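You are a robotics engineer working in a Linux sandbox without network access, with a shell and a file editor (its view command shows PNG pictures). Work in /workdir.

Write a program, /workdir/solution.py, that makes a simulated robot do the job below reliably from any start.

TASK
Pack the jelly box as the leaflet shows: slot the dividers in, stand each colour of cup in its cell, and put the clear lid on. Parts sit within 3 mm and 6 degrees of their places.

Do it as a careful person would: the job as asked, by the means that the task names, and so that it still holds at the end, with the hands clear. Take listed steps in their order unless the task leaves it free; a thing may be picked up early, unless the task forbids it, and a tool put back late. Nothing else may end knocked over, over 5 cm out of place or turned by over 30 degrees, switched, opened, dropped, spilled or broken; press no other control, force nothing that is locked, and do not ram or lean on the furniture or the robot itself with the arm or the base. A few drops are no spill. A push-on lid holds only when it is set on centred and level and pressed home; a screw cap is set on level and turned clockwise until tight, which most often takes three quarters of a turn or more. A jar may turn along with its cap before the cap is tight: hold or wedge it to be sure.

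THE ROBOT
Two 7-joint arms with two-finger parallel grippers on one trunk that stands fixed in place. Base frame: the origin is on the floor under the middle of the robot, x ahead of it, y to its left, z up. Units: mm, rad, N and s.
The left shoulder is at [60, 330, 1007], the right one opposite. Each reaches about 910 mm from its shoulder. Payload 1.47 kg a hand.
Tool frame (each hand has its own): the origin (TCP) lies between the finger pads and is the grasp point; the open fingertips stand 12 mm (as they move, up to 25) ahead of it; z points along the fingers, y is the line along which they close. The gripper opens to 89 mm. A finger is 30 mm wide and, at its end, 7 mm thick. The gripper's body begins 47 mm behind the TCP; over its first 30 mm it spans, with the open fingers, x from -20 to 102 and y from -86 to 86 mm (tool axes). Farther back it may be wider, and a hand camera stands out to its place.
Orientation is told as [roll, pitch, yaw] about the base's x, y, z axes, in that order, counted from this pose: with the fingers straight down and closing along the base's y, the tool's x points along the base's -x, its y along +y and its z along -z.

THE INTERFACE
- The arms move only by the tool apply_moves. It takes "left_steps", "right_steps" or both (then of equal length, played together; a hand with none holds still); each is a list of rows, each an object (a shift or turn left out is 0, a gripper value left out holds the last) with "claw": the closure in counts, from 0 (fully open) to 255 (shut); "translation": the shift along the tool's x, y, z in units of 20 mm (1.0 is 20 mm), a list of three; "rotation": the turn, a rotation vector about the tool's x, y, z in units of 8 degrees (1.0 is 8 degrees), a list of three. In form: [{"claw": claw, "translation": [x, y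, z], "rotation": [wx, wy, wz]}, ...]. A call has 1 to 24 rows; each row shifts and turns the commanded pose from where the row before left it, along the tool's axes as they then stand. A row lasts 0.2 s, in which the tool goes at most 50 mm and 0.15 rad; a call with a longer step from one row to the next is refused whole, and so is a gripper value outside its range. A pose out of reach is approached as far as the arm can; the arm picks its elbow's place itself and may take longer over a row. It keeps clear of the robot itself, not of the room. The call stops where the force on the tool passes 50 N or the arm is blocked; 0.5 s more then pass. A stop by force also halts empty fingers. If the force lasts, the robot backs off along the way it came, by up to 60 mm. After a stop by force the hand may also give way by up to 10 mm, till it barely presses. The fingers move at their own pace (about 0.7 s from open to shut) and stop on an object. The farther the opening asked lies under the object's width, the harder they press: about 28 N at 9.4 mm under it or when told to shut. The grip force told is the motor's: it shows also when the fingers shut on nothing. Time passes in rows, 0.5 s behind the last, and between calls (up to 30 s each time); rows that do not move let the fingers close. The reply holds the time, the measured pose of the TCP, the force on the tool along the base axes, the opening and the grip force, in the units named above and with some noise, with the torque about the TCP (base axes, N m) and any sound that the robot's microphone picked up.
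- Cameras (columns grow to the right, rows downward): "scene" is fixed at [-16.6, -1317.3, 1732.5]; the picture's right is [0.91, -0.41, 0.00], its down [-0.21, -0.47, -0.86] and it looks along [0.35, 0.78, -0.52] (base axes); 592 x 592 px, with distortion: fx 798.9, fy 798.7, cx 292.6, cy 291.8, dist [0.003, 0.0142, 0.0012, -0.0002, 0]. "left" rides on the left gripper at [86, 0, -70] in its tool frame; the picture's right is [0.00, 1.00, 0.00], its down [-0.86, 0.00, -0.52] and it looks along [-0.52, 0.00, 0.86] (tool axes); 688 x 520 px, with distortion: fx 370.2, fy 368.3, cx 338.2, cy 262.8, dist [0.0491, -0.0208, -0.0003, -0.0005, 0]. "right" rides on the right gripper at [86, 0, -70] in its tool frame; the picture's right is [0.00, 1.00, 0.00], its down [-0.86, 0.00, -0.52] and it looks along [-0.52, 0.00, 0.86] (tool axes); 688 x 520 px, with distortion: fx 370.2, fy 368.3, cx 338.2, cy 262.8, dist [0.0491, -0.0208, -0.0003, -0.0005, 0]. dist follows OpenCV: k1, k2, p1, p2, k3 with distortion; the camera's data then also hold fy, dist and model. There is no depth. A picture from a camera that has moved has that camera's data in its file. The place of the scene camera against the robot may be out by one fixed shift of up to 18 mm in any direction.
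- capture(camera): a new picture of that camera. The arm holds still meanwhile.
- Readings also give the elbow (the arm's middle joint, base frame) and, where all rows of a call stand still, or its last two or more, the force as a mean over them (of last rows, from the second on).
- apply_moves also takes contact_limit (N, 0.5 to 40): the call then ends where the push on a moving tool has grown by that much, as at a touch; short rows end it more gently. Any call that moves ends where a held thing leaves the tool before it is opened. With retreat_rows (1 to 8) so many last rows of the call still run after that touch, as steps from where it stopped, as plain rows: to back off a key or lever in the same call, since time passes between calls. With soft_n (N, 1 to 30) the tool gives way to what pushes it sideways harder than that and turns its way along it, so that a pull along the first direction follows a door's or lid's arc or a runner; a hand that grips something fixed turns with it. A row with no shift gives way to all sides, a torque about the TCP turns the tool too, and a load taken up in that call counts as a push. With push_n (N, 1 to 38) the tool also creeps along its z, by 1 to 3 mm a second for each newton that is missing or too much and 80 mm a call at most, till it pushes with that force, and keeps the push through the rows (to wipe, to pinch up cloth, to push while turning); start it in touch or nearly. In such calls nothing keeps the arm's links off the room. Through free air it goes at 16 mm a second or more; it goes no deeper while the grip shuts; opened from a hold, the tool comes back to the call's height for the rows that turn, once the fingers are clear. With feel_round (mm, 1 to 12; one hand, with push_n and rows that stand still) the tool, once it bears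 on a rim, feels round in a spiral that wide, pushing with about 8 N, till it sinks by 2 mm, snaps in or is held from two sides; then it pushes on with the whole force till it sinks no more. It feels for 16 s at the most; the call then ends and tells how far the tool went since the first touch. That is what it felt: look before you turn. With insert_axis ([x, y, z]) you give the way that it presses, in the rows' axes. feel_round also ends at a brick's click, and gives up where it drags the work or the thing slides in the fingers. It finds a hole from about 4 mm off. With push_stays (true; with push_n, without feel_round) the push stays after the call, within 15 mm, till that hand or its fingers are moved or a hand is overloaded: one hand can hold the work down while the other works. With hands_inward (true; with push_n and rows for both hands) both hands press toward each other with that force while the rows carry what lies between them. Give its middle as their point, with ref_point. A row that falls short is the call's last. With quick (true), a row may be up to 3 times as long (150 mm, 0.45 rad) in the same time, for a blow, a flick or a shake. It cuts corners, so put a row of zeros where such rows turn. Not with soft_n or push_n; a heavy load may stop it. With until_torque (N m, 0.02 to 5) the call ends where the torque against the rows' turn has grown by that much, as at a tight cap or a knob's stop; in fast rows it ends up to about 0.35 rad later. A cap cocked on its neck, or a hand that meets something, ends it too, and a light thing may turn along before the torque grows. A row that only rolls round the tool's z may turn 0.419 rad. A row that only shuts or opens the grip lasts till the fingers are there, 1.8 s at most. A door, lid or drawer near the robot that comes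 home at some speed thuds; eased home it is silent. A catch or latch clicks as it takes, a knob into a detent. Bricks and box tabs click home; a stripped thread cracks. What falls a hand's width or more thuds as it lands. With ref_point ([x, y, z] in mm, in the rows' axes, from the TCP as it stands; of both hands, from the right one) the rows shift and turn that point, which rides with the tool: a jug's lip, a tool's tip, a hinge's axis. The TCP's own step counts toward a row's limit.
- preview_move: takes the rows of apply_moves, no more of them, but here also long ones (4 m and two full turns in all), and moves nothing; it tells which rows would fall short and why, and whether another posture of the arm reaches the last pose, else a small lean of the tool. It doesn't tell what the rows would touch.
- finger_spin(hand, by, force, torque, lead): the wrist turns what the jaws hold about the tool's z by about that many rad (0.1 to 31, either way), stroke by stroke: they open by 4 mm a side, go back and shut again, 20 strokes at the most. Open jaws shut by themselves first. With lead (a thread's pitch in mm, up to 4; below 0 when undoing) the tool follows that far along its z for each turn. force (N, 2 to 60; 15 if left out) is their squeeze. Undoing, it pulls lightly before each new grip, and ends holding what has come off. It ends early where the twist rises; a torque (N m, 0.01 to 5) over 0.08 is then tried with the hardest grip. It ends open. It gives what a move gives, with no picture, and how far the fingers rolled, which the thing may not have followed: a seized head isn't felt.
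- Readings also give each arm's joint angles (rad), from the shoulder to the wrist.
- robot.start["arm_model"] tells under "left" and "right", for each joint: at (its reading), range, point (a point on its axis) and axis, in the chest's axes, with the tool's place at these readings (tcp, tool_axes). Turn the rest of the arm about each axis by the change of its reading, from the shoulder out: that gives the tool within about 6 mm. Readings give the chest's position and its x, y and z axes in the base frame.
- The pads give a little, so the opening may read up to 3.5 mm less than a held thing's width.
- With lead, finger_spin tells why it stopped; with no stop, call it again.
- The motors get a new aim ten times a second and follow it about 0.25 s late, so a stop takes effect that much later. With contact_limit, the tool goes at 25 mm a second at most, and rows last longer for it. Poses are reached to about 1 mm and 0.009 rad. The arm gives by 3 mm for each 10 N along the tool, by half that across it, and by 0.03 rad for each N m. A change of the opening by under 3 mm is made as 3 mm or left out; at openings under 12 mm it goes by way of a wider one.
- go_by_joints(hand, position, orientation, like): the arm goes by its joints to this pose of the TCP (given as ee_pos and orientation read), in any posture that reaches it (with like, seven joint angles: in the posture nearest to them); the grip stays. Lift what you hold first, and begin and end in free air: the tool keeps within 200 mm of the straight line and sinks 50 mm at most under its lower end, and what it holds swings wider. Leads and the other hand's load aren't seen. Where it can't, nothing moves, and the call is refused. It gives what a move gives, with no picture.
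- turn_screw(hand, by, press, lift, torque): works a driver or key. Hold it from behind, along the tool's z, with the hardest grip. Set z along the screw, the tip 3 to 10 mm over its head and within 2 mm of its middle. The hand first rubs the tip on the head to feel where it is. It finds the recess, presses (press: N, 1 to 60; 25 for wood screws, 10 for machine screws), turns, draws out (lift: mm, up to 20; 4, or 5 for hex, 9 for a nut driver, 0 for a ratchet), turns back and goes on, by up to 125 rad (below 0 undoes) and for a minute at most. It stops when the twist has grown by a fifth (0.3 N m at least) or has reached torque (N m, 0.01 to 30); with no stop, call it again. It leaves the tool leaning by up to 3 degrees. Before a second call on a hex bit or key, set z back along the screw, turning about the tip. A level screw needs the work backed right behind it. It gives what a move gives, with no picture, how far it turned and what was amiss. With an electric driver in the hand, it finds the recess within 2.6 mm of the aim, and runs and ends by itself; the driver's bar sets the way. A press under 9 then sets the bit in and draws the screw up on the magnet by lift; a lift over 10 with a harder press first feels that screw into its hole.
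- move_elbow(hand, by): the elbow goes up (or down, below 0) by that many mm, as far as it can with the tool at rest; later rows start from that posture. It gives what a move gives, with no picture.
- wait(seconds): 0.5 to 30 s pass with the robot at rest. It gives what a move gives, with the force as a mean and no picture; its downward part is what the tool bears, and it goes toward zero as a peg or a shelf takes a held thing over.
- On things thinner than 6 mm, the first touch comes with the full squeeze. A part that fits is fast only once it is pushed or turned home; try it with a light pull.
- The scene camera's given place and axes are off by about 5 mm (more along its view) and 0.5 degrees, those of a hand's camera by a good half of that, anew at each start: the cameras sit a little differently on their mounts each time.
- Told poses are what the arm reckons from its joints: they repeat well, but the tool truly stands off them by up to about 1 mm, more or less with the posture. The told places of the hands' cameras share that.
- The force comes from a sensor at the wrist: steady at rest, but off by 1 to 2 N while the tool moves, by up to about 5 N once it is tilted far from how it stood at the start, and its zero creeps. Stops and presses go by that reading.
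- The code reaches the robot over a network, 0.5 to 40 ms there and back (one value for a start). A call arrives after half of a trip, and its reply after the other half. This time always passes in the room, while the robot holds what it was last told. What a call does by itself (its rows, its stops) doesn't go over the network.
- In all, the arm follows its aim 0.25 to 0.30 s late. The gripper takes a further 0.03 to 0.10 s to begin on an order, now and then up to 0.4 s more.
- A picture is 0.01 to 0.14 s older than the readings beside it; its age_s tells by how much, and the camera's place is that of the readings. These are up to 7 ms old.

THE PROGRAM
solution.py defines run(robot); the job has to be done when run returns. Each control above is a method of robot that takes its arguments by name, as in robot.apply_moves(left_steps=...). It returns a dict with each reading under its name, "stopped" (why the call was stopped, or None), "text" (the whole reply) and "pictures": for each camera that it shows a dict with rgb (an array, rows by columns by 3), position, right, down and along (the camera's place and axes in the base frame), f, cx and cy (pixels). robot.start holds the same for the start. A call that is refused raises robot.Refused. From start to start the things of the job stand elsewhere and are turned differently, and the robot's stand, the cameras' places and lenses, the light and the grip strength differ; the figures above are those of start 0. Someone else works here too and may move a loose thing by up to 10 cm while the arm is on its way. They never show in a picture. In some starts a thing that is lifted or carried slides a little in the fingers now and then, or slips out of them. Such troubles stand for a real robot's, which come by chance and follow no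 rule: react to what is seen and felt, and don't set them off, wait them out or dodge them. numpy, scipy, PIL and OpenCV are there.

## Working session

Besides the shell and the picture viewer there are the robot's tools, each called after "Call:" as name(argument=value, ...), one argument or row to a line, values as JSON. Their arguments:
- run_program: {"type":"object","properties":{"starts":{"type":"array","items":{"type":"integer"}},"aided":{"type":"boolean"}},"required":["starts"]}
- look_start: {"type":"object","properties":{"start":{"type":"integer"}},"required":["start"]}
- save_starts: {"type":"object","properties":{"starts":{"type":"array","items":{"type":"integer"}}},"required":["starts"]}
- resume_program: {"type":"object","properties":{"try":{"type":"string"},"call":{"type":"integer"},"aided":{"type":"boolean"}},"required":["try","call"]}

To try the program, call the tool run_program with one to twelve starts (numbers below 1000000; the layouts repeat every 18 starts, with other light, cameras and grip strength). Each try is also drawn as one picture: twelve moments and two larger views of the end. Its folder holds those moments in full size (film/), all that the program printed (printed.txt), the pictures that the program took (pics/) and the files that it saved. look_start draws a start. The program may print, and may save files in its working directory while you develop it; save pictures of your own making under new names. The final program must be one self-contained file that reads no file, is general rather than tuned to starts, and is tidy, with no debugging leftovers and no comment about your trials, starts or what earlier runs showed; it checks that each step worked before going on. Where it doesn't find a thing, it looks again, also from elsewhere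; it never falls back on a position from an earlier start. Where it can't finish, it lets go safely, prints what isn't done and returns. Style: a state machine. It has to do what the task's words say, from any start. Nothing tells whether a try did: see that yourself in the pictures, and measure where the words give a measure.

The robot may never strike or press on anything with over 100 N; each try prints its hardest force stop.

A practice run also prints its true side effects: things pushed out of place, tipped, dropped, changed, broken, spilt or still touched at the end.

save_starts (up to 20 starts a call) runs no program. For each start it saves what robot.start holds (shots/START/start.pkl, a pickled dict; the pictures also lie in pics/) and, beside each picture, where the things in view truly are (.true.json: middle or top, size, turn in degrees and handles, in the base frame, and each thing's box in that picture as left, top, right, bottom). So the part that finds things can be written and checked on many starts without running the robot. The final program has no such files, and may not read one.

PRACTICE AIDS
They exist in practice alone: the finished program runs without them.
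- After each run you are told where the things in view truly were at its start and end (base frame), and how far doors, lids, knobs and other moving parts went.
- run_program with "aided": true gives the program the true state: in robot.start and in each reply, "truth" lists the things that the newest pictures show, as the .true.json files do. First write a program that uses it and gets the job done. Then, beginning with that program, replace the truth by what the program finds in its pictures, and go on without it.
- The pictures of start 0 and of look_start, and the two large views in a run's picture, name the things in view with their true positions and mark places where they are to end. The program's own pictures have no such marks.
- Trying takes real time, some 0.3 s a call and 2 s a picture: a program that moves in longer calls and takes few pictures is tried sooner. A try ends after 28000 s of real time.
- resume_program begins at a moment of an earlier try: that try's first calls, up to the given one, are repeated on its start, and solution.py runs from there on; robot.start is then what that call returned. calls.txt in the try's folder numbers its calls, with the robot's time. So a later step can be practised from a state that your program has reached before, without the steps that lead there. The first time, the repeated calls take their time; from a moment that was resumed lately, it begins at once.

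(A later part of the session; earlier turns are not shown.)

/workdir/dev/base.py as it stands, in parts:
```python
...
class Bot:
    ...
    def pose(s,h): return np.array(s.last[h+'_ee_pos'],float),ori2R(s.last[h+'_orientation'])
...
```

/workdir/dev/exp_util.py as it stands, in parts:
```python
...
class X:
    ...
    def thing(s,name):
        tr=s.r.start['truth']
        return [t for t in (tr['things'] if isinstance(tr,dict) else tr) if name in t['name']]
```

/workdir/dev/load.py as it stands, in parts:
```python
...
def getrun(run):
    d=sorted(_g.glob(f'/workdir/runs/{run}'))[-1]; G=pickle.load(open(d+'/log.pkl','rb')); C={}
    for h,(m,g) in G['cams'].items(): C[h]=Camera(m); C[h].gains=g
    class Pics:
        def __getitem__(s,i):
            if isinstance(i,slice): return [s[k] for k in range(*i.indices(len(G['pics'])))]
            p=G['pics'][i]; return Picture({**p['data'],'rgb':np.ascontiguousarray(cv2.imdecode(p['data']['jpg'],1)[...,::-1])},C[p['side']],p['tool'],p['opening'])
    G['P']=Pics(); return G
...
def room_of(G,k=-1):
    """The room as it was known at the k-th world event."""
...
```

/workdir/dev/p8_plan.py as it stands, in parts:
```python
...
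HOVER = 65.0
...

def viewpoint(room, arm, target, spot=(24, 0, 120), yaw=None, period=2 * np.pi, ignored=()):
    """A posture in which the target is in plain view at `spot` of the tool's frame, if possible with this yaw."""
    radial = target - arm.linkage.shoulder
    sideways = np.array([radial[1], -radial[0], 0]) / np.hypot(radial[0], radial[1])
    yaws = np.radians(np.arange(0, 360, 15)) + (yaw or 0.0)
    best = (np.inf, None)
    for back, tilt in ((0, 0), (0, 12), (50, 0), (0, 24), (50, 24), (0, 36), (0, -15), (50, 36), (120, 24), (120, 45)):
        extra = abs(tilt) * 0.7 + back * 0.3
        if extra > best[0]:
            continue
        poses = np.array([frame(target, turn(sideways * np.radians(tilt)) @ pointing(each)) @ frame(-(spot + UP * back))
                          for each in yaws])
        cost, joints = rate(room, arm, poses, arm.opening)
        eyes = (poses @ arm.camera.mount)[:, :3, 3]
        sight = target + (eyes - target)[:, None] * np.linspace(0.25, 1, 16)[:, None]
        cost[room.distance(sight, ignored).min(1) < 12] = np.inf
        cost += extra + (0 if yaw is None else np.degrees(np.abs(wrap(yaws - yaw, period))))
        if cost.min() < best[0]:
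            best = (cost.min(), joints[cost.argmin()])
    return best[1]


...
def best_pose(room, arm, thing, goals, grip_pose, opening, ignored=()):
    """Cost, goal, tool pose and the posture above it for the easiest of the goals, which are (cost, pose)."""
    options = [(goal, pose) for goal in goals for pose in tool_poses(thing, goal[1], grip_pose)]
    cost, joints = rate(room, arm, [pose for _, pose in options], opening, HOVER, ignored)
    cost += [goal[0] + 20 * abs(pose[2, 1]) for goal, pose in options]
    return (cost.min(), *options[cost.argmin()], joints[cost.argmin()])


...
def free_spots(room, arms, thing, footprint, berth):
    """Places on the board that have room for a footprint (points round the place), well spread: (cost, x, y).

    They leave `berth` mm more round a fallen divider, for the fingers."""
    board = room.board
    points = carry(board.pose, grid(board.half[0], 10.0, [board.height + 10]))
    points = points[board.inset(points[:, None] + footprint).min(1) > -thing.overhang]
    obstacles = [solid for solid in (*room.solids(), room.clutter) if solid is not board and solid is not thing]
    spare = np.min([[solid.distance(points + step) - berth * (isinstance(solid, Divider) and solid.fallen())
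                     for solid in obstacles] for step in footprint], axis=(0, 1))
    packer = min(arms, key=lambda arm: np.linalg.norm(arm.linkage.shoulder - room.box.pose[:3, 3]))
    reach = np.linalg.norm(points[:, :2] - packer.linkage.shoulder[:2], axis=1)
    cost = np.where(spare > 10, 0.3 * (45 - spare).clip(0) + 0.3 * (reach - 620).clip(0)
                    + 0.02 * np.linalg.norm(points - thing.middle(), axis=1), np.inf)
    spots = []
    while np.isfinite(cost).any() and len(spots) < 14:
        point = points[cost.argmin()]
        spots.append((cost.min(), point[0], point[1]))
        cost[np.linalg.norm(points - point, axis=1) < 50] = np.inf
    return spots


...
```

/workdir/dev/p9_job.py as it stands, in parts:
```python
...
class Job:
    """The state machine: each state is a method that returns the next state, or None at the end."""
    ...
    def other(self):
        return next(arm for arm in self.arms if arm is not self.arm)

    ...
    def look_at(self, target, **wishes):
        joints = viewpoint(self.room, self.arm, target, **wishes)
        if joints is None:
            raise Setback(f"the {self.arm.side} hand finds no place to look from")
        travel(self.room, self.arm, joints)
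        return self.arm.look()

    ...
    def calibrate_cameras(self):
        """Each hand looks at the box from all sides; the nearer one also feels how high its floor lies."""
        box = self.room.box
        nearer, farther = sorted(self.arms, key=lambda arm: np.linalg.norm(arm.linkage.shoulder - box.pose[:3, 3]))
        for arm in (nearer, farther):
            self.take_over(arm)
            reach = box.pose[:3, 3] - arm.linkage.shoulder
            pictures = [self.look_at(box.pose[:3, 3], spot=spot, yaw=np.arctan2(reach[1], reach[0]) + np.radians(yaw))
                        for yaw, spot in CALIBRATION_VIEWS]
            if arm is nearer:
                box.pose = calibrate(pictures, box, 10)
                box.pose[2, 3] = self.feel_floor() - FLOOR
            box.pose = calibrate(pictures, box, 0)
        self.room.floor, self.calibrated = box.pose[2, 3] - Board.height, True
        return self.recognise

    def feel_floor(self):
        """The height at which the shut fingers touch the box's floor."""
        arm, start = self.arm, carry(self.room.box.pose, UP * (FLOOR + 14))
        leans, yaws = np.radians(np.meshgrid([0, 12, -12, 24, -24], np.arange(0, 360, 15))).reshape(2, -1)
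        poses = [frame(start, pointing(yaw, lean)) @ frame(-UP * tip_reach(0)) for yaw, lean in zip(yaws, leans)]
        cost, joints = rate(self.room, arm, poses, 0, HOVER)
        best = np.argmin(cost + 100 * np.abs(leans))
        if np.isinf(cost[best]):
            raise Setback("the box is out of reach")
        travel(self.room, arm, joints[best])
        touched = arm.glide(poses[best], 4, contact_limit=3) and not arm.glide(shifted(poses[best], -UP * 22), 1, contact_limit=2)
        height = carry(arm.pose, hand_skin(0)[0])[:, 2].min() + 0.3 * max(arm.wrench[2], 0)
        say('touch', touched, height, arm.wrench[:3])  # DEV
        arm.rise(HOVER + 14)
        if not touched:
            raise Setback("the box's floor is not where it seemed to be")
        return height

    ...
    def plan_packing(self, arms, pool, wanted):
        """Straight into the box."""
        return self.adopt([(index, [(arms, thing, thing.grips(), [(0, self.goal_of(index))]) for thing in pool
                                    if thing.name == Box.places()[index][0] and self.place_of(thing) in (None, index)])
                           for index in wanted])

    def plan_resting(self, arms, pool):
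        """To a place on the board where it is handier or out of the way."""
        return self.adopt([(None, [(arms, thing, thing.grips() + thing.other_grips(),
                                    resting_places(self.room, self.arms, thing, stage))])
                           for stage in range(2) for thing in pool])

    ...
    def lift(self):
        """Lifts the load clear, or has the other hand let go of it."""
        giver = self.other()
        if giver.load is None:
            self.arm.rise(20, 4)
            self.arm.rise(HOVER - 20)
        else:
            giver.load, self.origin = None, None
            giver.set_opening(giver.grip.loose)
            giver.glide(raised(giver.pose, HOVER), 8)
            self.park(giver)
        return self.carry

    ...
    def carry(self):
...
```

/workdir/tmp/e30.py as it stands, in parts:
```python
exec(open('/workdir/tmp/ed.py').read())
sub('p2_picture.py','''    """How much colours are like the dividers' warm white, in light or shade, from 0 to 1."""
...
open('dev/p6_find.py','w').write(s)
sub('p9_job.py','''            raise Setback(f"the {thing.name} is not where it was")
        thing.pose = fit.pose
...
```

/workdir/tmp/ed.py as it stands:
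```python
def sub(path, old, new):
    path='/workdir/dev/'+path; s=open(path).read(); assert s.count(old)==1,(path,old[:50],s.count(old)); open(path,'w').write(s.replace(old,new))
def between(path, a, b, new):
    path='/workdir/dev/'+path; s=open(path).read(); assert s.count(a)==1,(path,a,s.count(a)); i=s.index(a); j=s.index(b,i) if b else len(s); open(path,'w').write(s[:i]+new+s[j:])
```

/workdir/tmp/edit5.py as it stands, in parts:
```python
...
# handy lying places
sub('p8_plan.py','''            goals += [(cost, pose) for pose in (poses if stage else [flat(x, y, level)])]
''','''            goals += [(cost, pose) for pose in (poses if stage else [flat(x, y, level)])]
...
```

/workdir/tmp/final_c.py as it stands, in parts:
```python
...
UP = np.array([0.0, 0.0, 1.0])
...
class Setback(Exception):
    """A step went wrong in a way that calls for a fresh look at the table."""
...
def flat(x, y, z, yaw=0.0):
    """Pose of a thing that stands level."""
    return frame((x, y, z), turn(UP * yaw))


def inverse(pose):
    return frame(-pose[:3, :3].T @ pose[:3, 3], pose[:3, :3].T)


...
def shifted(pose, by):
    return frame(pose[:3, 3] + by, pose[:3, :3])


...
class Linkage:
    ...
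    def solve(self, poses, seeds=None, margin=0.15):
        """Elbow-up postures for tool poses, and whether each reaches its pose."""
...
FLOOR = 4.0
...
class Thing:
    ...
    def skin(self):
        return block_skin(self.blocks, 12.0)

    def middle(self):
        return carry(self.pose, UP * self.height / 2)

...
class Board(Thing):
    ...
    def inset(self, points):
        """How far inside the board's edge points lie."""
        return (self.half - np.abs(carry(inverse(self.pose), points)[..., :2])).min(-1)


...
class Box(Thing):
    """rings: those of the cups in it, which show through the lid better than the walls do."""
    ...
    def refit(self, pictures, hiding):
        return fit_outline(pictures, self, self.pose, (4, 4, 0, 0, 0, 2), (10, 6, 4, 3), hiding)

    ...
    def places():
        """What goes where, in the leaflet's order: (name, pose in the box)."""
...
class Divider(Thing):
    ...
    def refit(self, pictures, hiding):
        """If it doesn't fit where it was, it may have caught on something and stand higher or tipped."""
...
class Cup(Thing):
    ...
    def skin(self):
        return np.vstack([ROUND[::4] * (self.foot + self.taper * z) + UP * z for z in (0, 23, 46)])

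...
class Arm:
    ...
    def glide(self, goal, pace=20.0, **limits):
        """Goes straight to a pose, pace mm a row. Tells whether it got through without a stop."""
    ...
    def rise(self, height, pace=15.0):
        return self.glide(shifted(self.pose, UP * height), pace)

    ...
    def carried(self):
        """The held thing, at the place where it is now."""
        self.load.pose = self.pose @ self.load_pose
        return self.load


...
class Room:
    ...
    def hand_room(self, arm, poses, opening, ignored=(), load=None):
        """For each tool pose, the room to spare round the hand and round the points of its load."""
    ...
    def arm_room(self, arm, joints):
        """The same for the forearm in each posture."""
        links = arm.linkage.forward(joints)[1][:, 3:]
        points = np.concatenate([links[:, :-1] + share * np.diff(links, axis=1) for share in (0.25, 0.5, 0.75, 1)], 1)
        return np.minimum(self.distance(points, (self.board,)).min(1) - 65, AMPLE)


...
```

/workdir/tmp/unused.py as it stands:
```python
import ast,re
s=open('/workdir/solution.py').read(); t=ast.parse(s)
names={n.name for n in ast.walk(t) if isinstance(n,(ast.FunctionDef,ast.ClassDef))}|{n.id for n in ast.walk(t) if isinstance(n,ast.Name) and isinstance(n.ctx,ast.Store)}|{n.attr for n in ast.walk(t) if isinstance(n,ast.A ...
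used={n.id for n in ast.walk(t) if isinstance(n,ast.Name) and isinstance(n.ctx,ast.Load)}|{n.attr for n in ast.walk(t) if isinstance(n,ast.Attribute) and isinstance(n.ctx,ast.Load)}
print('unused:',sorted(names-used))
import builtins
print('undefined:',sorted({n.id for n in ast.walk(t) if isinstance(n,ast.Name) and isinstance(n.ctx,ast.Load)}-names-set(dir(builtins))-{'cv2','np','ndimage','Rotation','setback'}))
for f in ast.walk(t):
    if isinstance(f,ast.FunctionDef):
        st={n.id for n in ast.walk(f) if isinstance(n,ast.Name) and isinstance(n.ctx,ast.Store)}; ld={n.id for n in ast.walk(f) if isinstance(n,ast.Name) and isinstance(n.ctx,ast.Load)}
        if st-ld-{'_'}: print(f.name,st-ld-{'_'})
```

```bash
cd /workdir; cat runs/01[4-9]_*/log.txt runs/02*/log.txt 2>/dev/null | grep " cal " | sed 's/.*\] \[\(.*\)\] \[.*/\1/' | tr -s ' ' '\n' | grep . | sort -n | uniq -c | head; cat > tmp/e31.py <<'EOF'
exec(open('/workdir/tmp/ed.py').read())
sub('p8_plan.py','''def viewpoint(room''','''def inland(room, arm, headroom):
    """A tool pose that brings a load from the board's edge in over the board, as far and as low as the way is clear."""
    board, load = room.board, carry(arm.load_pose, arm.load.skin())
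    spot = carry(inverse(board.pose), arm.carried().middle())[:2]
    way = board.pose[:3, :2] @ (np.clip(spot, 40 - board.half, board.half - 40) - spot)
    for far, high in ((1, 0.3), (0.7, 0.3), (1, 1), (0.5, 0.3), (0.7, 1), (0.4, 1)):
        stop, top = [shifted(arm.pose, far * way + share * headroom * UP) for share in (high, 1)]
        poses = np.vstack([np.linspace(arm.pose, stop, 12)[1:], np.linspace(stop, top, 4)])
        joints, reached = arm.linkage.solve(poses, arm.joints)
        spare = np.minimum(room.hand_room(arm, poses, arm.opening, (arm.load,), load), room.arm_room(arm, joints))
        if reached.all() and spare.min() > 4:
            return stop
    return arm.pose


def viewpoint(room''')
sub('p8_plan.py','''                    + 0.02 * np.linalg.norm(points - thing.middle(), axis=1), np.inf)''',
'''                    + 0.3 * (60 - board.inset(points)).clip(0) + 0.02 * np.linalg.norm(points - thing.middle(), axis=1), np.inf)''')
sub('p9_job.py','''        """Lifts the load clear, or has the other hand let go of it."""
        giver = self.other()
        if giver.load is None:
            self.arm.rise(20, 4)
            self.arm.rise(HOVER - 20)
''','''        """Lifts the load clear, though not high over the table's edge; or has the other hand let go of it."""
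        arm, giver = self.arm, self.other()
        if giver.load is None:
            top = arm.pose[2, 3] + HOVER
            arm.rise(20, 4)
            if self.room.board.inset(arm.carried().middle()) < 25:
                arm.glide(inland(self.room, arm, HOVER - 20), 12)
            arm.rise(top - arm.pose[2, 3])
''')
sub('p9_job.py','''                box.pose[2, 3] = self.feel_floor() - FLOOR
''','''                box.pose[2, 3] = self.feel_floor() - FLOOR
''')
sub('p9_job.py','''        if not touched:
            raise Setback("the box's floor is not where it seemed to be")
''','''        if not touched or box.refit([self.look_at(box.pose[:3, 3], spot=(0, 0, 165))], ()).share < 0.6:
            raise Setback("the box's floor is not where it seemed to be")
''')
sub('p9_job.py','''        """The height at which the shut fingers touch the box's floor."""
        arm, start = self.arm, carry(self.room.box.pose, UP * (FLOOR + 14))
''','''        """The height at which the shut fingers touch the box's floor. A look afterwards makes sure that it was the box."""
        arm, box = self.arm, self.room.box
        start = carry(box.pose, UP * (FLOOR + 14))
''')
EOF
python3 tmp/e31.py
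cat > tmp/q7.py <<'EOF'
import sys,time
exec(open('/workdir/dev/load.py').read())
for run in sys.argv[1:]:
    G=getrun(run); room,arms,P=room_of(G,0); job=Job.__new__(Job); job.room,job.arms=room,arms; out=[]
    # box check: share of the true box and of a moved one in the calibration views
    V=[G['P'][i] for i in (27,28,29)]
    true=[room.box.refit([p],()).share for p in V]
    moved=[max(Box(room.box.pose@flat(dx,dy,0)).refit([p],()).share for p in V) for dx,dy in ((0,65),(0,-100),(50,80),(0,100))]
    print(run,'box',np.round(true,2),'moved',np.round(moved,2))
    for cup in [t for t in room.things if isinstance(t,Cup) and room.board.inset(t.middle())<25]:
        index=[i for i,(n,_) in enumerate(Box.places()) if n==cup.name]; start=cup.pose
        kind='pack' if job.plan_packing(arms,[cup],index) else 'rest' if job.plan_resting(arms,[cup]) else None
        if kind is None: out.append('STUCK'); continue
        m=job.move; arm=m.arm; _,_,pose,above=best_pose(room,arm,cup,[(0,cup.pose)],m.grip.pose,m.grip.wide)
        _,(_,goal),_,_=best_pose(room,arm,cup,m.goals,m.grip.pose,m.grip.loose,(cup,))
        keep=arm.pose,arm.joints; before=room.board.inset(cup.middle())
        arm.pose=shifted(pose,UP*20); arm.joints=arm.linkage.solve(arm.pose,above)[0][0]; arm.load,arm.load_pose,arm.opening=cup,inverse(m.grip.pose),m.grip.width
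        stop=inland(room,arm,45); d=stop[:3,3]-arm.pose[:3,3]
        out.append(f"{kind}{room.board.inset(goal[:3,3]):.0f} {before:.0f}>{room.board.inset(cup.middle()+d):.0f}^{d[2]:.0f}")
        arm.load=None; arm.pose,arm.joints=keep; cup.pose=start
    print('    ',' | '.join(out),flush=True)
EOF
sed -i 's/^exec(open(.\/workdir\/dev\/load.py.).read())$/&\nnp.set_printoptions(precision=2)/' tmp/q7.py
(python3 tmp/q7.py 017_start4 017_start5 017_start10 017_start11 020_start39 014_start19 > tmp/a.txt 2>&1 &  python3 tmp/q7.py 017_start13 017_start15 017_start16 017_start17 015_start24 020_start44 > tmp/b.txt 2>&1; wait); cat tmp/a.txt tmp/b.txt
```

```text
      6 0.
      1 0.1
      2 0.6
     13 0.7
     51 0.8
    188 0.9
    222 1.
017_start4 box [0.97 0.77 0.7 ] moved [0.13 0.39 0.02 0.42]
     pack145 3>40^14 | pack46 14>40^14 | pack96 10>40^14 | pack95 16>40^14 | rest65 -41>40^14 | rest65 -37>40^14
017_start5 box [0.91 0.97 0.98] moved [0.14 0.7  0.09 0.5 ]
     pack139 21>40^14 | pack139 12>40^14 | pack139 21>40^14 | pack139 20>40^14 | rest135 -36>2^14
017_start10 box [0.98 0.94 0.84] moved [0.14 0.46 0.05 0.38]
     pack71 7>40^14 | pack120 -21>40^14 | rest65 -32>40^14 | rest45 -45>-3^14
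017_start11 box [0.95 0.97 0.95] moved [0.12 0.73 0.02 0.43]
     pack140 3>40^14 | pack140 23>40^14 | rest65 -36>40^14 | rest65 -34>40^14
020_start39 box [0.96 0.96 0.96] moved [0.17 0.59 0.04 0.57]
     pack3 25>40^14 | pack85 20>40^14 | pack3 17>40^14
014_start19 box [0.95 0.7  0.72] moved [0.16 0.37 0.01 0.44]
     pack25 12>40^14 | pack25 -1>40^14 | pack117 3>40^14
017_start13 box [0.94 0.99 0.93] moved [0.14 0.75 0.01 0.45]
     pack138 22>40^14 | rest65 -47>-12^45 | rest65 -35>40^14
017_start15 box [0.   0.01 0.  ] moved [0.03 0.   0.05 0.01]
     pack70 12>40^14 | pack71 10>40^14 | rest65 -33>40^14 | rest75 -46>40^45 | rest55 -42>40^14
017_start16 box [1.   0.94 0.97] moved [0.2  0.72 0.   0.46]
     pack140 22>40^14 | pack140 16>40^14 | rest55 -42>40^14 | rest55 -42>15^14
017_start17 box [0.8  0.95 0.82] moved [0.1  0.74 0.04 0.46]
     pack140 24>40^14 | pack139 20>40^14 | pack139 2>40^14 | rest65 -45>40^14
015_start24 box [0.86 1.   0.85] moved [0.11 0.7  0.   0.41]
     pack113 21>40^14 | pack115 18>40^14 | rest65 -36>40^14 | rest35 -34>40^14
020_start44 box [0.93 0.98 0.92] moved [0.11 0.7  0.02 0.44]
     pack139 2>40^14 | pack139 23>40^14
```

```bash
cd /workdir; sed -i 's/spot=(0, 0, 165))\], ()).share < 0.6/spot=(0, 0, 165))], ()).share < 0.5/' dev/p9_job.py; cat dev/build.py; cat dev/drop.py; grep -l "dragged" runs/*/log.txt; grep -l "straightened" runs/*/log.txt; awk '/capture/{c++} c>=41 && c<=41{print c": "$0}' runs/023_start137/calls.txt; ls shots
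```

```text
import glob,sys
src=''.join(open(f).read() for f in sorted(glob.glob('/workdir/dev/p[0-9]*.py')))
if 'final' in sys.argv: src=''.join(l for l in src.splitlines(True) if '# DEV' not in l)
else: src+=''.join(open(f'/workdir/dev/{n}.py').read() for n in ['trace']+sys.argv[1:])
compile(src,'solution.py','exec'); open('/workdir/solution.py','w').write(src); print(len(src.splitlines()),'lines')


_lift, _choose, _rng = Job.lift, Job.choose, None
def _drop(self):
    global _rng
    arm, thing = self.arm, self.move.thing
    if _rng is None:
        _rng = np.random.default_rng(int(abs(self.robot.start['left_ee_pos'][0] * 10 + self.room.box.pose[0, 3] * 100))); self.dropped = set()
    if not isinstance(thing, Divider) or self.place is None or self.place in self.dropped or self.other().load is not None or len(self.dropped) > len(self.seated):
        return _lift(self)
    self.dropped.add(self.place); f = _rng.choice([-1, 0, 0, 0.1, 0.2, 0.35, 0.6]); arm.rise(20, 4); arm.rise(HOVER - 20 if f >= 0 else 15)
    _, _, self.target, above = best_pose(self.room, arm, thing, self.goals(), inverse(arm.load_pose), self.move.grip.loose, (thing,))
    stops = np.array([arm.joints] + route(self.room, arm, above))
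    at = lambda f: np.array([np.interp(f * (len(stops) - 1), np.arange(len(stops)), stops[:, k]) for k in range(7)])
    if f > 0: arm.swing(at(f))
    goal = arm.linkage.forward(at(max(f, 0) + 0.25))[0][0]; way = (goal[:3, 3] - arm.pose[:3, 3]) @ arm.pose[:3, :3]
    arm.load = None; say('DROP', thing.name, f, arm.pose[:3, 3])
    arm._rows([{"translation": (way / 60).clip(-1.4, 1.4).tolist(), "claw": 232} for k in range(3)])
    arm.load = thing; self.complaints = []; arm.set_opening(0)
_drop.__name__ = 'lift'; Job.lift = _drop
def choose(self):
    return self.finish if len(self.seated) >= 4 else _choose(self)
Job.choose = choose
41: 150 205.2 s capture
41: 151 206.4 s apply_moves
41: 152 210.0 s apply_moves
41: 153 212.1 s apply_moves
41: 154 214.7 s apply_moves
41: 155 215.8 s apply_moves
41: 156 217.6 s apply_moves
41: 157 218.8 s apply_moves
41: 158 219.6 s apply_moves
41: 159 220.3 s apply_moves
41: 160 221.9 s go_by_joints
41: 161 223.3 s go_by_joints
41: 162 224.1 s apply_moves
0
1
10
11
12
13
14
15
16
17
2
3
4
5
6
7
8
9
```

```bash
cd /workdir; cat > dev/resume.py <<'EOF'


class _Proxy:
    def __init__(s, robot):
        s.robot = robot
        saved = pickle.load(open('/workdir/shots/137/start.pkl', 'rb'))
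        s.start = {**saved, **{k: v for k, v in robot.start.items() if k != 'pictures'}}
        s.start['pictures'] = {h: robot.capture(camera=h)['pictures'][h] for h in ('left', 'right')}
    def __getattr__(s, name): return getattr(s.robot, name)
_choose = Job.choose
def choose(self):
    return self.finish if len(self.seated) >= 1 else _choose(self)
Job.choose = choose
_run2 = run
def run(robot): _run2(_Proxy(robot))
EOF
python3 dev/build.py resume
```

```text
2416 lines
```

Call:
save_starts(
  starts=[137],
)

```text
shots/137: start.pkl, pics/000_scene.true.json, pics/000_right.true.json, pics/000_left.true.json
```

Call:
resume_program(
  try="023_start137",
  call=159,
  aided=true,
)

```text
start 137: the program ran to its end; ended at 548 s after 236 calls; force stops 0; side effects: none; picture: runs/026_start137/film.png
truly, at the start (base frame, mm): blue gift box base middle [522.0, 18.0, 784.0], turned -91.0 degrees; long divider middle [392.0, -234.0, 789.0], turned -91.0 degrees; short divider middle [429.0, -175.0, 789.0], turned -91.0 degrees; short divider middle [427.0, -295.0, 789.0], turned -91.0 degrees; short divider middle [464.0, -236.0, 789.0], turned -91.0 degrees; red jelly cup middle [484.0, 257.0, 792.0], turned -3.0 degrees; orange jelly cup middle [379.0, -70.0, 792.0], turned 23.0 degrees; green jelly cup middle [463.0, 430.0, 777.0], turned -8.0 degrees; purple jelly cup middle [600.0, 389.0, 792.0], turned -104.0 degrees; red jelly cup middle [399.0, 91.0, 792.0], turned -70.0 degrees; orange jelly cup middle [401.0, 319.0, 792.0], turned -6.0 degrees; green jelly cup middle [327.0, 261.0, 777.0], turned -89.0 degrees; purple jelly cup middle [594.0, 260.0, 792.0], turned -51.0 degrees; clear lid middle [571.0, -238.0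, 808.0], turned -91.0 degrees; divider holder middle [428.0, -235.0, 777.0], turned -91.0 degrees; brown work board middle [502.0, 19.0, 764.0], turned -91.0 degrees
truly, at the end (base frame, mm): blue gift box base middle [522.0, 18.0, 784.0], turned -91.0 degrees; long divider middle [522.0, 18.0, 788.0], turned -91.0 degrees; short divider middle [429.0, -175.0, 789.0], turned -91.0 degrees; short divider middle [427.0, -295.0, 789.0], turned -91.0 degrees; short divider middle [464.0, -236.0, 789.0], turned -91.0 degrees; red jelly cup middle [484.0, 257.0, 792.0], turned -3.0 degrees; orange jelly cup middle [379.0, -70.0, 792.0], turned 23.0 degrees; green jelly cup middle [463.0, 430.0, 777.0], turned -8.0 degrees; purple jelly cup middle [600.0, 389.0, 792.0], turned -104.0 degrees; red jelly cup middle [399.0, 91.0, 792.0], turned -70.0 degrees; orange jelly cup middle [401.0, 319.0, 792.0], turned -6.0 degrees; green jelly cup middle [327.0, 261.0, 777.0], turned -89.0 degrees; purple jelly cup middle [594.0, 260.0, 792.0], turned -51.0 degrees; clear lid middle [571.0, -238.0, 808.0], turned -91.0 degrees; divider holder middle [428.0, -235.0, 777.0], turned -91.0 degrees
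The box is packed and the lid is on.
```

```bash
cd /workdir; python3 dev/build.py final; cut -c1-170 runs/026_start137/log.txt | grep -v " cal \|^[0-9]* \[" | tail -70
```

```text
2329 lines
287 == find_table p24 cpu2
287 table 767.50 [521.3  19.5 767.5] 0.55
287 == calibrate_cameras p24 cpu15
338 touch True 773.25 [ 0.  -0.1  0.4]
377 == recognise p39 cpu23
377 box [np.float64(0.93), np.float64(0.93)]
377 sho [0.39, 0.41, 1.0, 1.0]
377 sho [0.39, 0.41, 1.0, 0.86]
377 sho [0.39, 0.41, 0.86, 0.46]
377 lon [0.19, 0.06]
377 in place l 0.06
377 dropped l 0.37 0.13 0.11 [451.8 -13.1 845.6] 14
377 off flat 3.22 0.97 0.97
377 dropped l 0.41 0.97 0.99 [ 357.6 -233.4  771.9] 90
377 off flat 1.43 0.97 0.97
377 dropped l 0.58 0.97 0.99 [ 357.6 -233.4  771.9] 90
377 world lid[-0.3 -0.   0.4] sho[-0.5 -0.7  0.8] sho[-0.2 -0.2  0.2] sho[-0.1  0.   0.7] lon[ 0.6 -0.4  1.9] ora[1.  0.  0.2] ora[ 0.  -2.   0.2] pur[2.  0.  0.2] red[ 8
377 == look_closer p39 cpu63
377 == choose p39 cpu63
377 == inspect p39 cpu69
416 off flat -3.18 0.94 0.94
416 fit long divider p40 [150  90] [158  96] moved [ 1.2 -1.   0. ] [-0.  -0.1 -0.8] err[0.6 0.8 0.9] tilt 90/90 yaw-0.0
416 notches 1.64 0.02
416 == drag p41 cpu70
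434 dragged [ -8.3 -76.1   1. ] [ -8.  -76.4  -3.6] [  0.8   2.9   4.4 -30.  130.  -10. ] None
436 == choose p41 cpu70
436 == inspect p41 cpu72
447 off flat 5.06 0.84 0.84
447 fit long divider p42 [126 114] [158 128] moved [ 6.7 -1.7  3.4] [-0.  -0.1 -0.2] err[-0.2 -5.7  0.3] tilt 90/90 yaw-0.1
447 notches 0.04 0.03
447 == grasp p43 cpu73
449 off flat 4.48 0.94 0.96
449 fit long divider p43 [150 127 151] [158 132 158] moved [6.1 0.2 0.1] [ 0.   0.  -0.3] err[-0.   0.4  0.5] tilt 90/90 yaw-0.1
462 grip long divider right cost 10 37 [-0.3  0.4 -5.8] 30.10 16.10 
462 == lift p44 cpu73
466 == carry p44 cpu73
471 == hand_over p44 cpu74
472 == grasp p44 cpu74
488 grip long divider left cost 0 28 [ 0.  -0.3 -0. ] 2.30 24.20 
488 == lift p44 cpu74
495 == carry p44 cpu74
500 held long divider p44 [30] [30] moved [ 8.6 -0.  -1.3] [ 0. -3. -0.] err[ 0.5 -7.7 -1. ] tilt 3/0 yaw-0.3
500 fit box p44 [225] [236] moved [ 0.2  0.1 -0. ] [0.  0.  0.1] err[0.7 0.1 0.2] tilt 0/0 yaw-0.1
500 == align p45 cpu74
503 held long divider p45 [30] [30] moved [-7.9 -0.   1. ] [-0.  3. -0.] err[ 0.8  0.6 -0.8] tilt 3/3 yaw0.2
503 fit box p45 [181] [184] moved [ 0.4  0.  -0. ] [ 0.   0.  -0.1] err[0.7 0.5 0.2] tilt 0/0 yaw-0.1
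506 held long divider p46 [30] [30] moved [ 8.2  0.  -1.5] [ 0.  -3.5  0. ] err[ 0.3 -8.4 -2.3] tilt 3/0 yaw0.1
506 fit box p46 [207] [225] moved [-0.6  0.1 -0. ] [0.  0.  0.2] err[ 0.6 -0.   0.2] tilt 0/0 yaw0.0
508 held long divider p47 [30] [30] moved [-8.3 -0.   1.2] [ 0.   3.5 -0. ] err[ 0.7  0.5 -1.8] tilt 3/3 yaw-0.0
508 fit box p47 [175] [176] moved [ 0.4 -0.  -0. ] [ 0.   0.  -0.1] err[0.6 0.4 0.2] tilt 0/0 yaw-0.1
511 held long divider p48 [30] [30] moved [-0.1 -0.   0.2] [ 0.   0.5 -0. ] err[ 0.4 -0.2 -1.3] tilt 1/0 yaw-0.0
511 fit box p48 [208] [224] moved [-0.4  0.  -0. ] [0. 0. 0.] err[ 0.5 -0.1  0.2] tilt 0/0 yaw-0.0
511 == set_down p49 cpu74
514 leg 46 [0.3 0.2]
516 leg 37 [-0.3  0. ]
517 leg 32 [0.1 0.1]
518 leg 28 [-0.3 -0.8]
519 leg 24 [0.1 0.2]
520 leg 20 [0.4 0.3]
521 leg 16 [ 0.2 -0.6]
523 leg 5 [-0.2  0.3]
530 down -1.90 [0.1 0.2] [  0.2  -0.6   3.8 290.   10.  -20. ]
530 == let_go p49 cpu74
534 == verify p49 cpu74
540 fit box p50 [311] [314] moved [-0.2  0.1 -0. ] [0.  0.  0.1] err[ 0.5 -0.3  0.2] tilt 0/0 yaw0.1
540 fit box p50 [169] [183] moved [ 0.1 -0.1 -0. ] [0. 0. 0.] err[ 0.6 -0.2  0.2] tilt 0/0 yaw0.1
540 fit long divider p50 [100  91] [112  92] moved [0.4 0.4 0.2] [0.  0.1 0.1] err[ 1.  -0.5  0.5] tilt 0/0 yaw0.1
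540 seat long divider [-0.3 -0.4  0.2] [0.  0.1]
540 == choose p51 cpu75
540 == finish p51 cpu75
```

```bash
cd /workdir; python3 tmp/unused.py; awk 'length>130' solution.py; grep -n "DEV\|say(\|trace(\|pickle\|open(" solution.py; cp solution.py tmp/final_d.py; diff tmp/final_c.py solution.py
```

```text
unused: ['_']
undefined: []
1613a1614,1628
> def inland(room, arm, headroom):
>     """A tool pose that brings a load from the board's edge in over the board, as far and as low as the way is clear."""
>     board, load = room.board, carry(arm.load_pose, arm.load.skin())
>     spot = carry(inverse(board.pose), arm.carried().middle())[:2]
>     way = board.pose[:3, :2] @ (np.clip(spot, 40 - board.half, board.half - 40) - spot)
>     for far, high in ((1, 0.3), (0.7, 0.3), (1, 1), (0.5, 0.3), (0.7, 1), (0.4, 1)):
>         stop, top = [shifted(arm.pose, far * way + share * headroom * UP) for share in (high, 1)]
>         poses = np.vstack([np.linspace(arm.pose, stop, 12)[1:], np.linspace(stop, top, 4)])
>         joints, reached = arm.linkage.solve(poses, arm.joints)
>         spare = np.minimum(room.hand_room(arm, poses, arm.opening, (arm.load,), load), room.arm_room(arm, joints))
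>         if reached.all() and spare.min() > 4:
>             return stop
>     return arm.pose
> 
> 
1683c1698
<                     + 0.02 * np.linalg.norm(points - thing.middle(), axis=1), np.inf)
---
>                     + 0.3 * (60 - board.inset(points)).clip(0) + 0.02 * np.linalg.norm(points - thing.middle(), axis=1), np.inf)
1898,1899c1913,1915
<         """The height at which the shut fingers touch the box's floor."""
<         arm, start = self.arm, carry(self.room.box.pose, UP * (FLOOR + 14))
---
>         """The height at which the shut fingers touch the box's floor. A look afterwards makes sure that it was the box."""
>         arm, box = self.arm, self.room.box
>         start = carry(box.pose, UP * (FLOOR + 14))
1910c1926
<         if not touched:
---
>         if not touched or box.refit([self.look_at(box.pose[:3, 3], spot=(0, 0, 165))], ()).share < 0.5:
2116,2117c2132,2133
<         """Lifts the load clear, or has the other hand let go of it."""
<         giver = self.other()
---
>         """Lifts the load clear, though not high over the table's edge; or has the other hand let go of it."""
>         arm, giver = self.arm, self.other()
2119,2120c2135,2139
<             self.arm.rise(20, 4)
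<             self.arm.rise(HOVER - 20)
---
>             top = arm.pose[2, 3] + HOVER
>             arm.rise(20, 4)
>             if self.room.board.inset(arm.carried().middle()) < 25:
>                 arm.glide(inland(self.room, arm, HOVER - 20), 12)
>             arm.rise(top - arm.pose[2, 3])
```

Call:
run_program(
  starts=[129,130,131,132,134,135],
)

```text
start 129: the program ran to its end; ended at 1299 s after 980 calls; force stops 0; side effects: none; picture: runs/027_start129/film.png
truly, at the start (base frame, mm): blue gift box base middle [439.0, 53.0, 784.0], turned -36.0 degrees; long divider middle [399.0, -195.0, 789.0], turned -90.0 degrees; short divider middle [435.0, -135.0, 789.0], turned -90.0 degrees; short divider middle [435.0, -255.0, 789.0], turned -90.0 degrees; short divider middle [471.0, -195.0, 789.0], turned -90.0 degrees; red jelly cup middle [625.0, 397.0, 792.0], turned -143.0 degrees; orange jelly cup middle [510.0, 364.0, 792.0], turned 34.0 degrees; green jelly cup middle [319.0, 215.0, 777.0], turned -87.0 degrees; purple jelly cup middle [446.0, 258.0, 792.0], turned -44.0 degrees; red jelly cup middle [376.0, 366.0, 792.0], turned 14.0 degrees; orange jelly cup middle [608.0, 243.0, 792.0], turned -22.0 degrees; green jelly cup middle [379.0, 274.0, 792.0], turned -79.0 degrees; purple jelly cup middle [612.0, 312.0, 792.0], turned 32.0 degrees; clear lid middle [578.0, -195.0, 808.0], turned -90.0 degrees; brown work board middle [505.0, 60.0, 764.0], turned -90.0 degrees; divider holder middle [435.0, -195.0, 777.0], turned -90.0 degrees
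truly, at the end (base frame, mm): blue gift box base middle [438.0, 55.0, 784.0], turned -36.0 degrees; long divider middle [438.0, 55.0, 788.0], turned -36.0 degrees; short divider middle [478.0, 26.0, 788.0], turned -127.0 degrees; short divider middle [397.0, 85.0, 788.0], turned 54.0 degrees; short divider middle [438.0, 56.0, 788.0], turned 53.0 degrees; red jelly cup middle [514.0, 31.0, 796.0], turned -135.0 degrees; orange jelly cup middle [473.0, 61.0, 796.0], turned -2.0 degrees; green jelly cup middle [432.0, 91.0, 796.0], turned -48.0 degrees; purple jelly cup middle [484.0, -9.0, 796.0], turned -64.0 degrees; red jelly cup middle [362.0, 79.0, 796.0], turned 57.0 degrees; orange jelly cup middle [402.0, 50.0, 796.0], turned 82.0 degrees; green jelly cup middle [443.0, 21.0, 796.0], turned -129.0 degrees; purple jelly cup middle [392.0, 121.0, 796.0], turned -34.0 degrees; clear lid middle [438.0, 55.0, 812.0], turned -36.0 degrees
setback: the red cup has slipped out of the fingers
The box is packed and the lid is on.

start 130: the program ran to its end; ended at 1113 s after 799 calls; force stops 0; side effects: none; picture: runs/027_start130/film.png
truly, at the start (base frame, mm): blue gift box base middle [676.0, 61.0, 784.0], turned -168.0 degrees; long divider middle [543.0, -183.0, 789.0], turned -89.0 degrees; short divider middle [578.0, -123.0, 789.0], turned -89.0 degrees; short divider middle [580.0, -243.0, 789.0], turned -89.0 degrees; short divider middle [615.0, -182.0, 789.0], turned -89.0 degrees; red jelly cup middle [631.0, 484.0, 777.0], turned 1.0 degrees; orange jelly cup middle [635.0, 314.0, 792.0], turned 158.0 degrees; green jelly cup middle [558.0, 489.0, 777.0], turned -84.0 degrees; purple jelly cup middle [507.0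, 391.0, 792.0], turned -94.0 degrees; red jelly cup middle [515.0, 101.0, 792.0], turned 35.0 degrees; orange jelly cup middle [767.0, 401.0, 792.0], turned -17.0 degrees; green jelly cup middle [502.0, 175.0, 792.0], turned 81.0 degrees; purple jelly cup middle [725.0, 272.0, 792.0], turned 107.0 degrees; clear lid middle [722.0, -181.0, 808.0], turned -89.0 degrees; divider holder middle [579.0, -183.0, 777.0], turned -89.0 degrees; brown work board middle [645.0, 73.0, 764.0], turned -89.0 degrees
truly, at the end (base frame, mm): blue gift box base middle [677.0, 61.0, 784.0], turned -168.0 degrees; long divider middle [677.0, 61.0, 788.0], turned 12.0 degrees; short divider middle [726.0, 71.0, 788.0], turned -78.0 degrees; short divider middle [677.0, 61.0, 788.0], turned -78.0 degrees; short divider middle [627.0, 50.0, 788.0], turned -78.0 degrees; red jelly cup middle [608.0, 21.0, 796.0], turned 46.0 degrees; orange jelly cup middle [696.0, 90.0, 796.0], turned 65.0 degrees; green jelly cup middle [707.0, 41.0, 796.0], turned -109.0 degrees; purple jelly cup middle [598.0, 70.0, 796.0], turned -158.0 degrees; red jelly cup middle [746.0, 101.0, 796.0], turned 77.0 degrees; orange jelly cup middle [658.0, 31.0, 796.0], turned -65.0 degrees; green jelly cup middle [647.0, 80.0, 796.0], turned -13.0 degrees; purple jelly cup middle [756.0, 51.0, 796.0], turned 119.0 degrees; clear lid middle [676.0, 60.0, 812.0], turned -168.0 degrees
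The box is packed and the lid is on.

start 131: the program ran to its end; ended at 1055 s after 762 calls; force stops 0; side effects: none; picture: runs/027_start131/film.png
truly, at the start (base frame, mm): blue gift box base middle [675.0, 10.0, 784.0], turned -90.0 degrees; long divider middle [549.0, -245.0, 789.0], turned -90.0 degrees; short divider middle [585.0, -185.0, 789.0], turned -90.0 degrees; short divider middle [585.0, -305.0, 789.0], turned -90.0 degrees; short divider middle [621.0, -245.0, 789.0], turned -90.0 degrees; red jelly cup middle [709.0, 290.0, 792.0], turned -156.0 degrees; orange jelly cup middle [549.0, 421.0, 777.0], turned -6.0 degrees; green jelly cup middle [702.0, 372.0, 792.0], turned -98.0 degrees; purple jelly cup middle [567.0, 99.0, 792.0], turned -55.0 degrees; red jelly cup middle [782.0, 344.0, 792.0], turned -54.0 degrees; orange jelly cup middle [530.0, 321.0, 792.0], turned 108.0 degrees; green jelly cup middle [626.0, 365.0, 792.0], turned 69.0 degrees; purple jelly cup middle [561.0, 230.0, 792.0], turned -70.0 degrees; clear lid middle [728.0, -245.0, 808.0], turned -90.0 degrees; divider holder middle [585.0, -245.0, 777.0], turned -90.0 degrees; brown work board middle [655.0, 10.0, 764.0], turned -90.0 degrees
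truly, at the end (base frame, mm): blue gift box base middle [676.0, 10.0, 784.0], turned -90.0 degrees; long divider middle [676.0, 10.0, 788.0], turned -90.0 degrees; short divider middle [676.0, 60.0, 788.0], turned 0.0 degrees; short divider middle [676.0, 10.0, 788.0], turned 0.0 degrees; short divider middle [676.0, -40.0, 788.0], turned -180.0 degrees; red jelly cup middle [651.0, 86.0, 796.0], turned -141.0 degrees; orange jelly cup middle [701.0, -15.0, 796.0], turned -78.0 degrees; green jelly cup middle [701.0, 36.0, 796.0], turned -98.0 degrees; purple jelly cup middle [651.0, -66.0, 796.0], turned -56.0 degrees; red jelly cup middle [700.0, -65.0, 796.0], turned -84.0 degrees; orange jelly cup middle [650.0, 35.0, 796.0], turned 19.0 degrees; green jelly cup middle [651.0, -16.0, 796.0], turned -6.0 degrees; purple jelly cup middle [702.0, 85.0, 796.0], turned -25.0 degrees; clear lid middle [675.0, 10.0, 812.0], turned -90.0 degrees
The box is packed and the lid is on.

start 132: the program ran to its end; ended at 1228 s after 904 calls; force stops 0; side effects: none; picture: runs/027_start132/film.png
truly, at the start (base frame, mm): blue gift box base middle [612.0, 120.0, 784.0], turned 92.0 degrees; long divider middle [449.0, -145.0, 789.0], turned -90.0 degrees; short divider middle [485.0, -85.0, 789.0], turned -90.0 degrees; short divider middle [485.0, -205.0, 789.0], turned -90.0 degrees; short divider middle [521.0, -145.0, 789.0], turned -90.0 degrees; red jelly cup middle [518.0, 420.0, 792.0], turned -3.0 degrees; orange jelly cup middle [429.0, 286.0, 792.0], turned 98.0 degrees; green jelly cup middle [606.0, 521.0, 777.0], turned -174.0 degrees; purple jelly cup middle [505.0, 350.0, 792.0], turned 104.0 degrees; red jelly cup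 middle [472.0, 32.0, 792.0], turned 168.0 degrees; orange jelly cup middle [457.0, 517.0, 777.0], turned -150.0 degrees; green jelly cup middle [430.0, 137.0, 792.0], turned 108.0 degrees; purple jelly cup middle [589.0, 275.0, 792.0], turned 36.0 degrees; clear lid middle [628.0, -145.0, 808.0], turned -90.0 degrees; divider holder middle [485.0, -145.0, 777.0], turned -90.0 degrees; brown work board middle [555.0, 110.0, 764.0], turned -90.0 degrees
truly, at the end (base frame, mm): blue gift box base middle [613.0, 119.0, 784.0], turned 92.0 degrees; long divider middle [613.0, 118.0, 788.0], turned -88.0 degrees; short divider middle [612.0, 169.0, 788.0], turned -178.0 degrees; short divider middle [613.0, 118.0, 788.0], turned 2.0 degrees; short divider middle [615.0, 68.0, 788.0], turned 2.0 degrees; red jelly cup middle [641.0, 44.0, 796.0], turned -1.0 degrees; orange jelly cup middle [587.0, 145.0, 796.0], turned 11.0 degrees; green jelly cup middle [638.0, 145.0, 796.0], turned 141.0 degrees; purple jelly cup middle [635.0, 195.0, 796.0], turned 106.0 degrees; red jelly cup middle [585.0, 193.0, 796.0], turned -130.0 degrees; orange jelly cup middle [640.0, 95.0, 796.0], turned 126.0 degrees; green jelly cup middle [589.0, 92.0, 796.0], turned 62.0 degrees; purple jelly cup middle [591.0, 42.0, 796.0], turned -52.0 degrees; clear lid middle [613.0, 119.0, 812.0], turned -88.0 degrees
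setback: the lid has slipped out of the fingers
The box is packed and the lid is on.

start 134: the program ran to its end; ended at 953 s after 738 calls; force stops 0; side effects: none; picture: runs/027_start134/film.png
truly, at the start (base frame, mm): blue gift box base middle [575.0, 60.0, 784.0], turned -90.0 degrees; long divider middle [449.0, -195.0, 789.0], turned -90.0 degrees; short divider middle [485.0, -135.0, 789.0], turned -90.0 degrees; short divider middle [485.0, -255.0, 789.0], turned -90.0 degrees; short divider middle [521.0, -195.0, 789.0], turned -90.0 degrees; red jelly cup middle [550.0, 378.0, 792.0], turned -73.0 degrees; orange jelly cup middle [457.0, -46.0, 792.0], turned 167.0 degrees; green jelly cup middle [414.0, 282.0, 792.0], turned -109.0 degrees; purple jelly cup middle [433.0, 355.0, 792.0], turned 156.0 degrees; red jelly cup middle [596.0, 218.0, 792.0], turned 74.0 degrees; orange jelly cup middle [648.0, 394.0, 792.0], turned -97.0 degrees; green jelly cup middle [505.0, 264.0, 792.0], turned 73.0 degrees; purple jelly cup middle [460.0, 92.0, 792.0], turned 41.0 degrees; clear lid middle [628.0, -195.0, 808.0], turned -90.0 degrees; divider holder middle [485.0, -195.0, 777.0], turned -90.0 degrees; brown work board middle [555.0, 60.0, 764.0], turned -90.0 degrees
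truly, at the end (base frame, mm): blue gift box base middle [575.0, 60.0, 784.0], turned -90.0 degrees; long divider middle [575.0, 60.0, 788.0], turned -90.0 degrees; short divider middle [575.0, 10.0, 788.0], turned 0.0 degrees; short divider middle [575.0, 60.0, 788.0], turned 0.0 degrees; short divider middle [575.0, 110.0, 788.0], turned -1.0 degrees; red jelly cup middle [600.0, -16.0, 796.0], turned -73.0 degrees; orange jelly cup middle [551.0, 86.0, 796.0], turned -102.0 degrees; green jelly cup middle [551.0, 35.0, 796.0], turned 175.0 degrees; purple jelly cup middle [601.0, 135.0, 796.0], turned 111.0 degrees; red jelly cup middle [550.0, 135.0, 796.0], turned 14.0 degrees; orange jelly cup middle [600.0, 34.0, 796.0], turned 158.0 degrees; green jelly cup middle [601.0, 85.0, 796.0], turned 29.0 degrees; purple jelly cup middle [550.0, -16.0, 796.0], turned 41.0 degrees; clear lid middle [575.0, 60.0, 812.0], turned -90.0 degrees
The box is packed and the lid is on.

start 135: the program ran to its end; ended at 1216 s after 882 calls; force stops 0; side effects: none; picture: runs/027_start135/film.png
truly, at the start (base frame, mm): blue gift box base middle [646.0, 23.0, 784.0], turned -96.0 degrees; long divider middle [499.0, -245.0, 789.0], turned -90.0 degrees; short divider middle [535.0, -185.0, 789.0], turned -90.0 degrees; short divider middle [535.0, -305.0, 789.0], turned -90.0 degrees; short divider middle [571.0, -245.0, 789.0], turned -90.0 degrees; red jelly cup middle [533.0, 263.0, 792.0], turned -92.0 degrees; orange jelly cup middle [592.0, 233.0, 792.0], turned 12.0 degrees; green jelly cup middle [679.0, 189.0, 792.0], turned -147.0 degrees; purple jelly cup middle [620.0, 401.0, 783.0], turned 45.0 degrees; red jelly cup middle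 [503.0, -28.0, 792.0], turned 70.0 degrees; orange jelly cup middle [440.0, 252.0, 783.0], turned -31.0 degrees; green jelly cup middle [487.0, 431.0, 777.0], turned -175.0 degrees; purple jelly cup middle [488.0, 155.0, 792.0], turned 2.0 degrees; clear lid middle [707.0, -230.0, 808.0], turned -89.0 degrees; divider holder middle [535.0, -245.0, 777.0], turned -90.0 degrees; brown work board middle [605.0, 10.0, 764.0], turned -90.0 degrees
truly, at the end (base frame, mm): blue gift box base middle [646.0, 23.0, 784.0], turned -96.0 degrees; long divider middle [646.0, 23.0, 788.0], turned -96.0 degrees; short divider middle [652.0, 73.0, 788.0], turned -6.0 degrees; short divider middle [646.0, 23.0, 788.0], turned -6.0 degrees; short divider middle [641.0, -27.0, 788.0], turned -6.0 degrees; red jelly cup middle [663.0, -55.0, 796.0], turned -83.0 degrees; orange jelly cup middle [625.0, 52.0, 796.0], turned -84.0 degrees; green jelly cup middle [619.0, 1.0, 796.0], turned 134.0 degrees; purple jelly cup middle [680.0, 96.0, 796.0], turned 39.0 degrees; red jelly cup middle [629.0, 100.0, 796.0], turned 158.0 degrees; orange jelly cup middle [668.0, -5.0, 796.0], turned -84.0 degrees; green jelly cup middle [674.0, 46.0, 796.0], turned 163.0 degrees; purple jelly cup middle [613.0, -49.0, 796.0], turned -4.0 degrees; clear lid middle [646.0, 23.0, 812.0], turned -96.0 degrees
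setback: the green cup has slipped out of the fingers
The box is packed and the lid is on.
```

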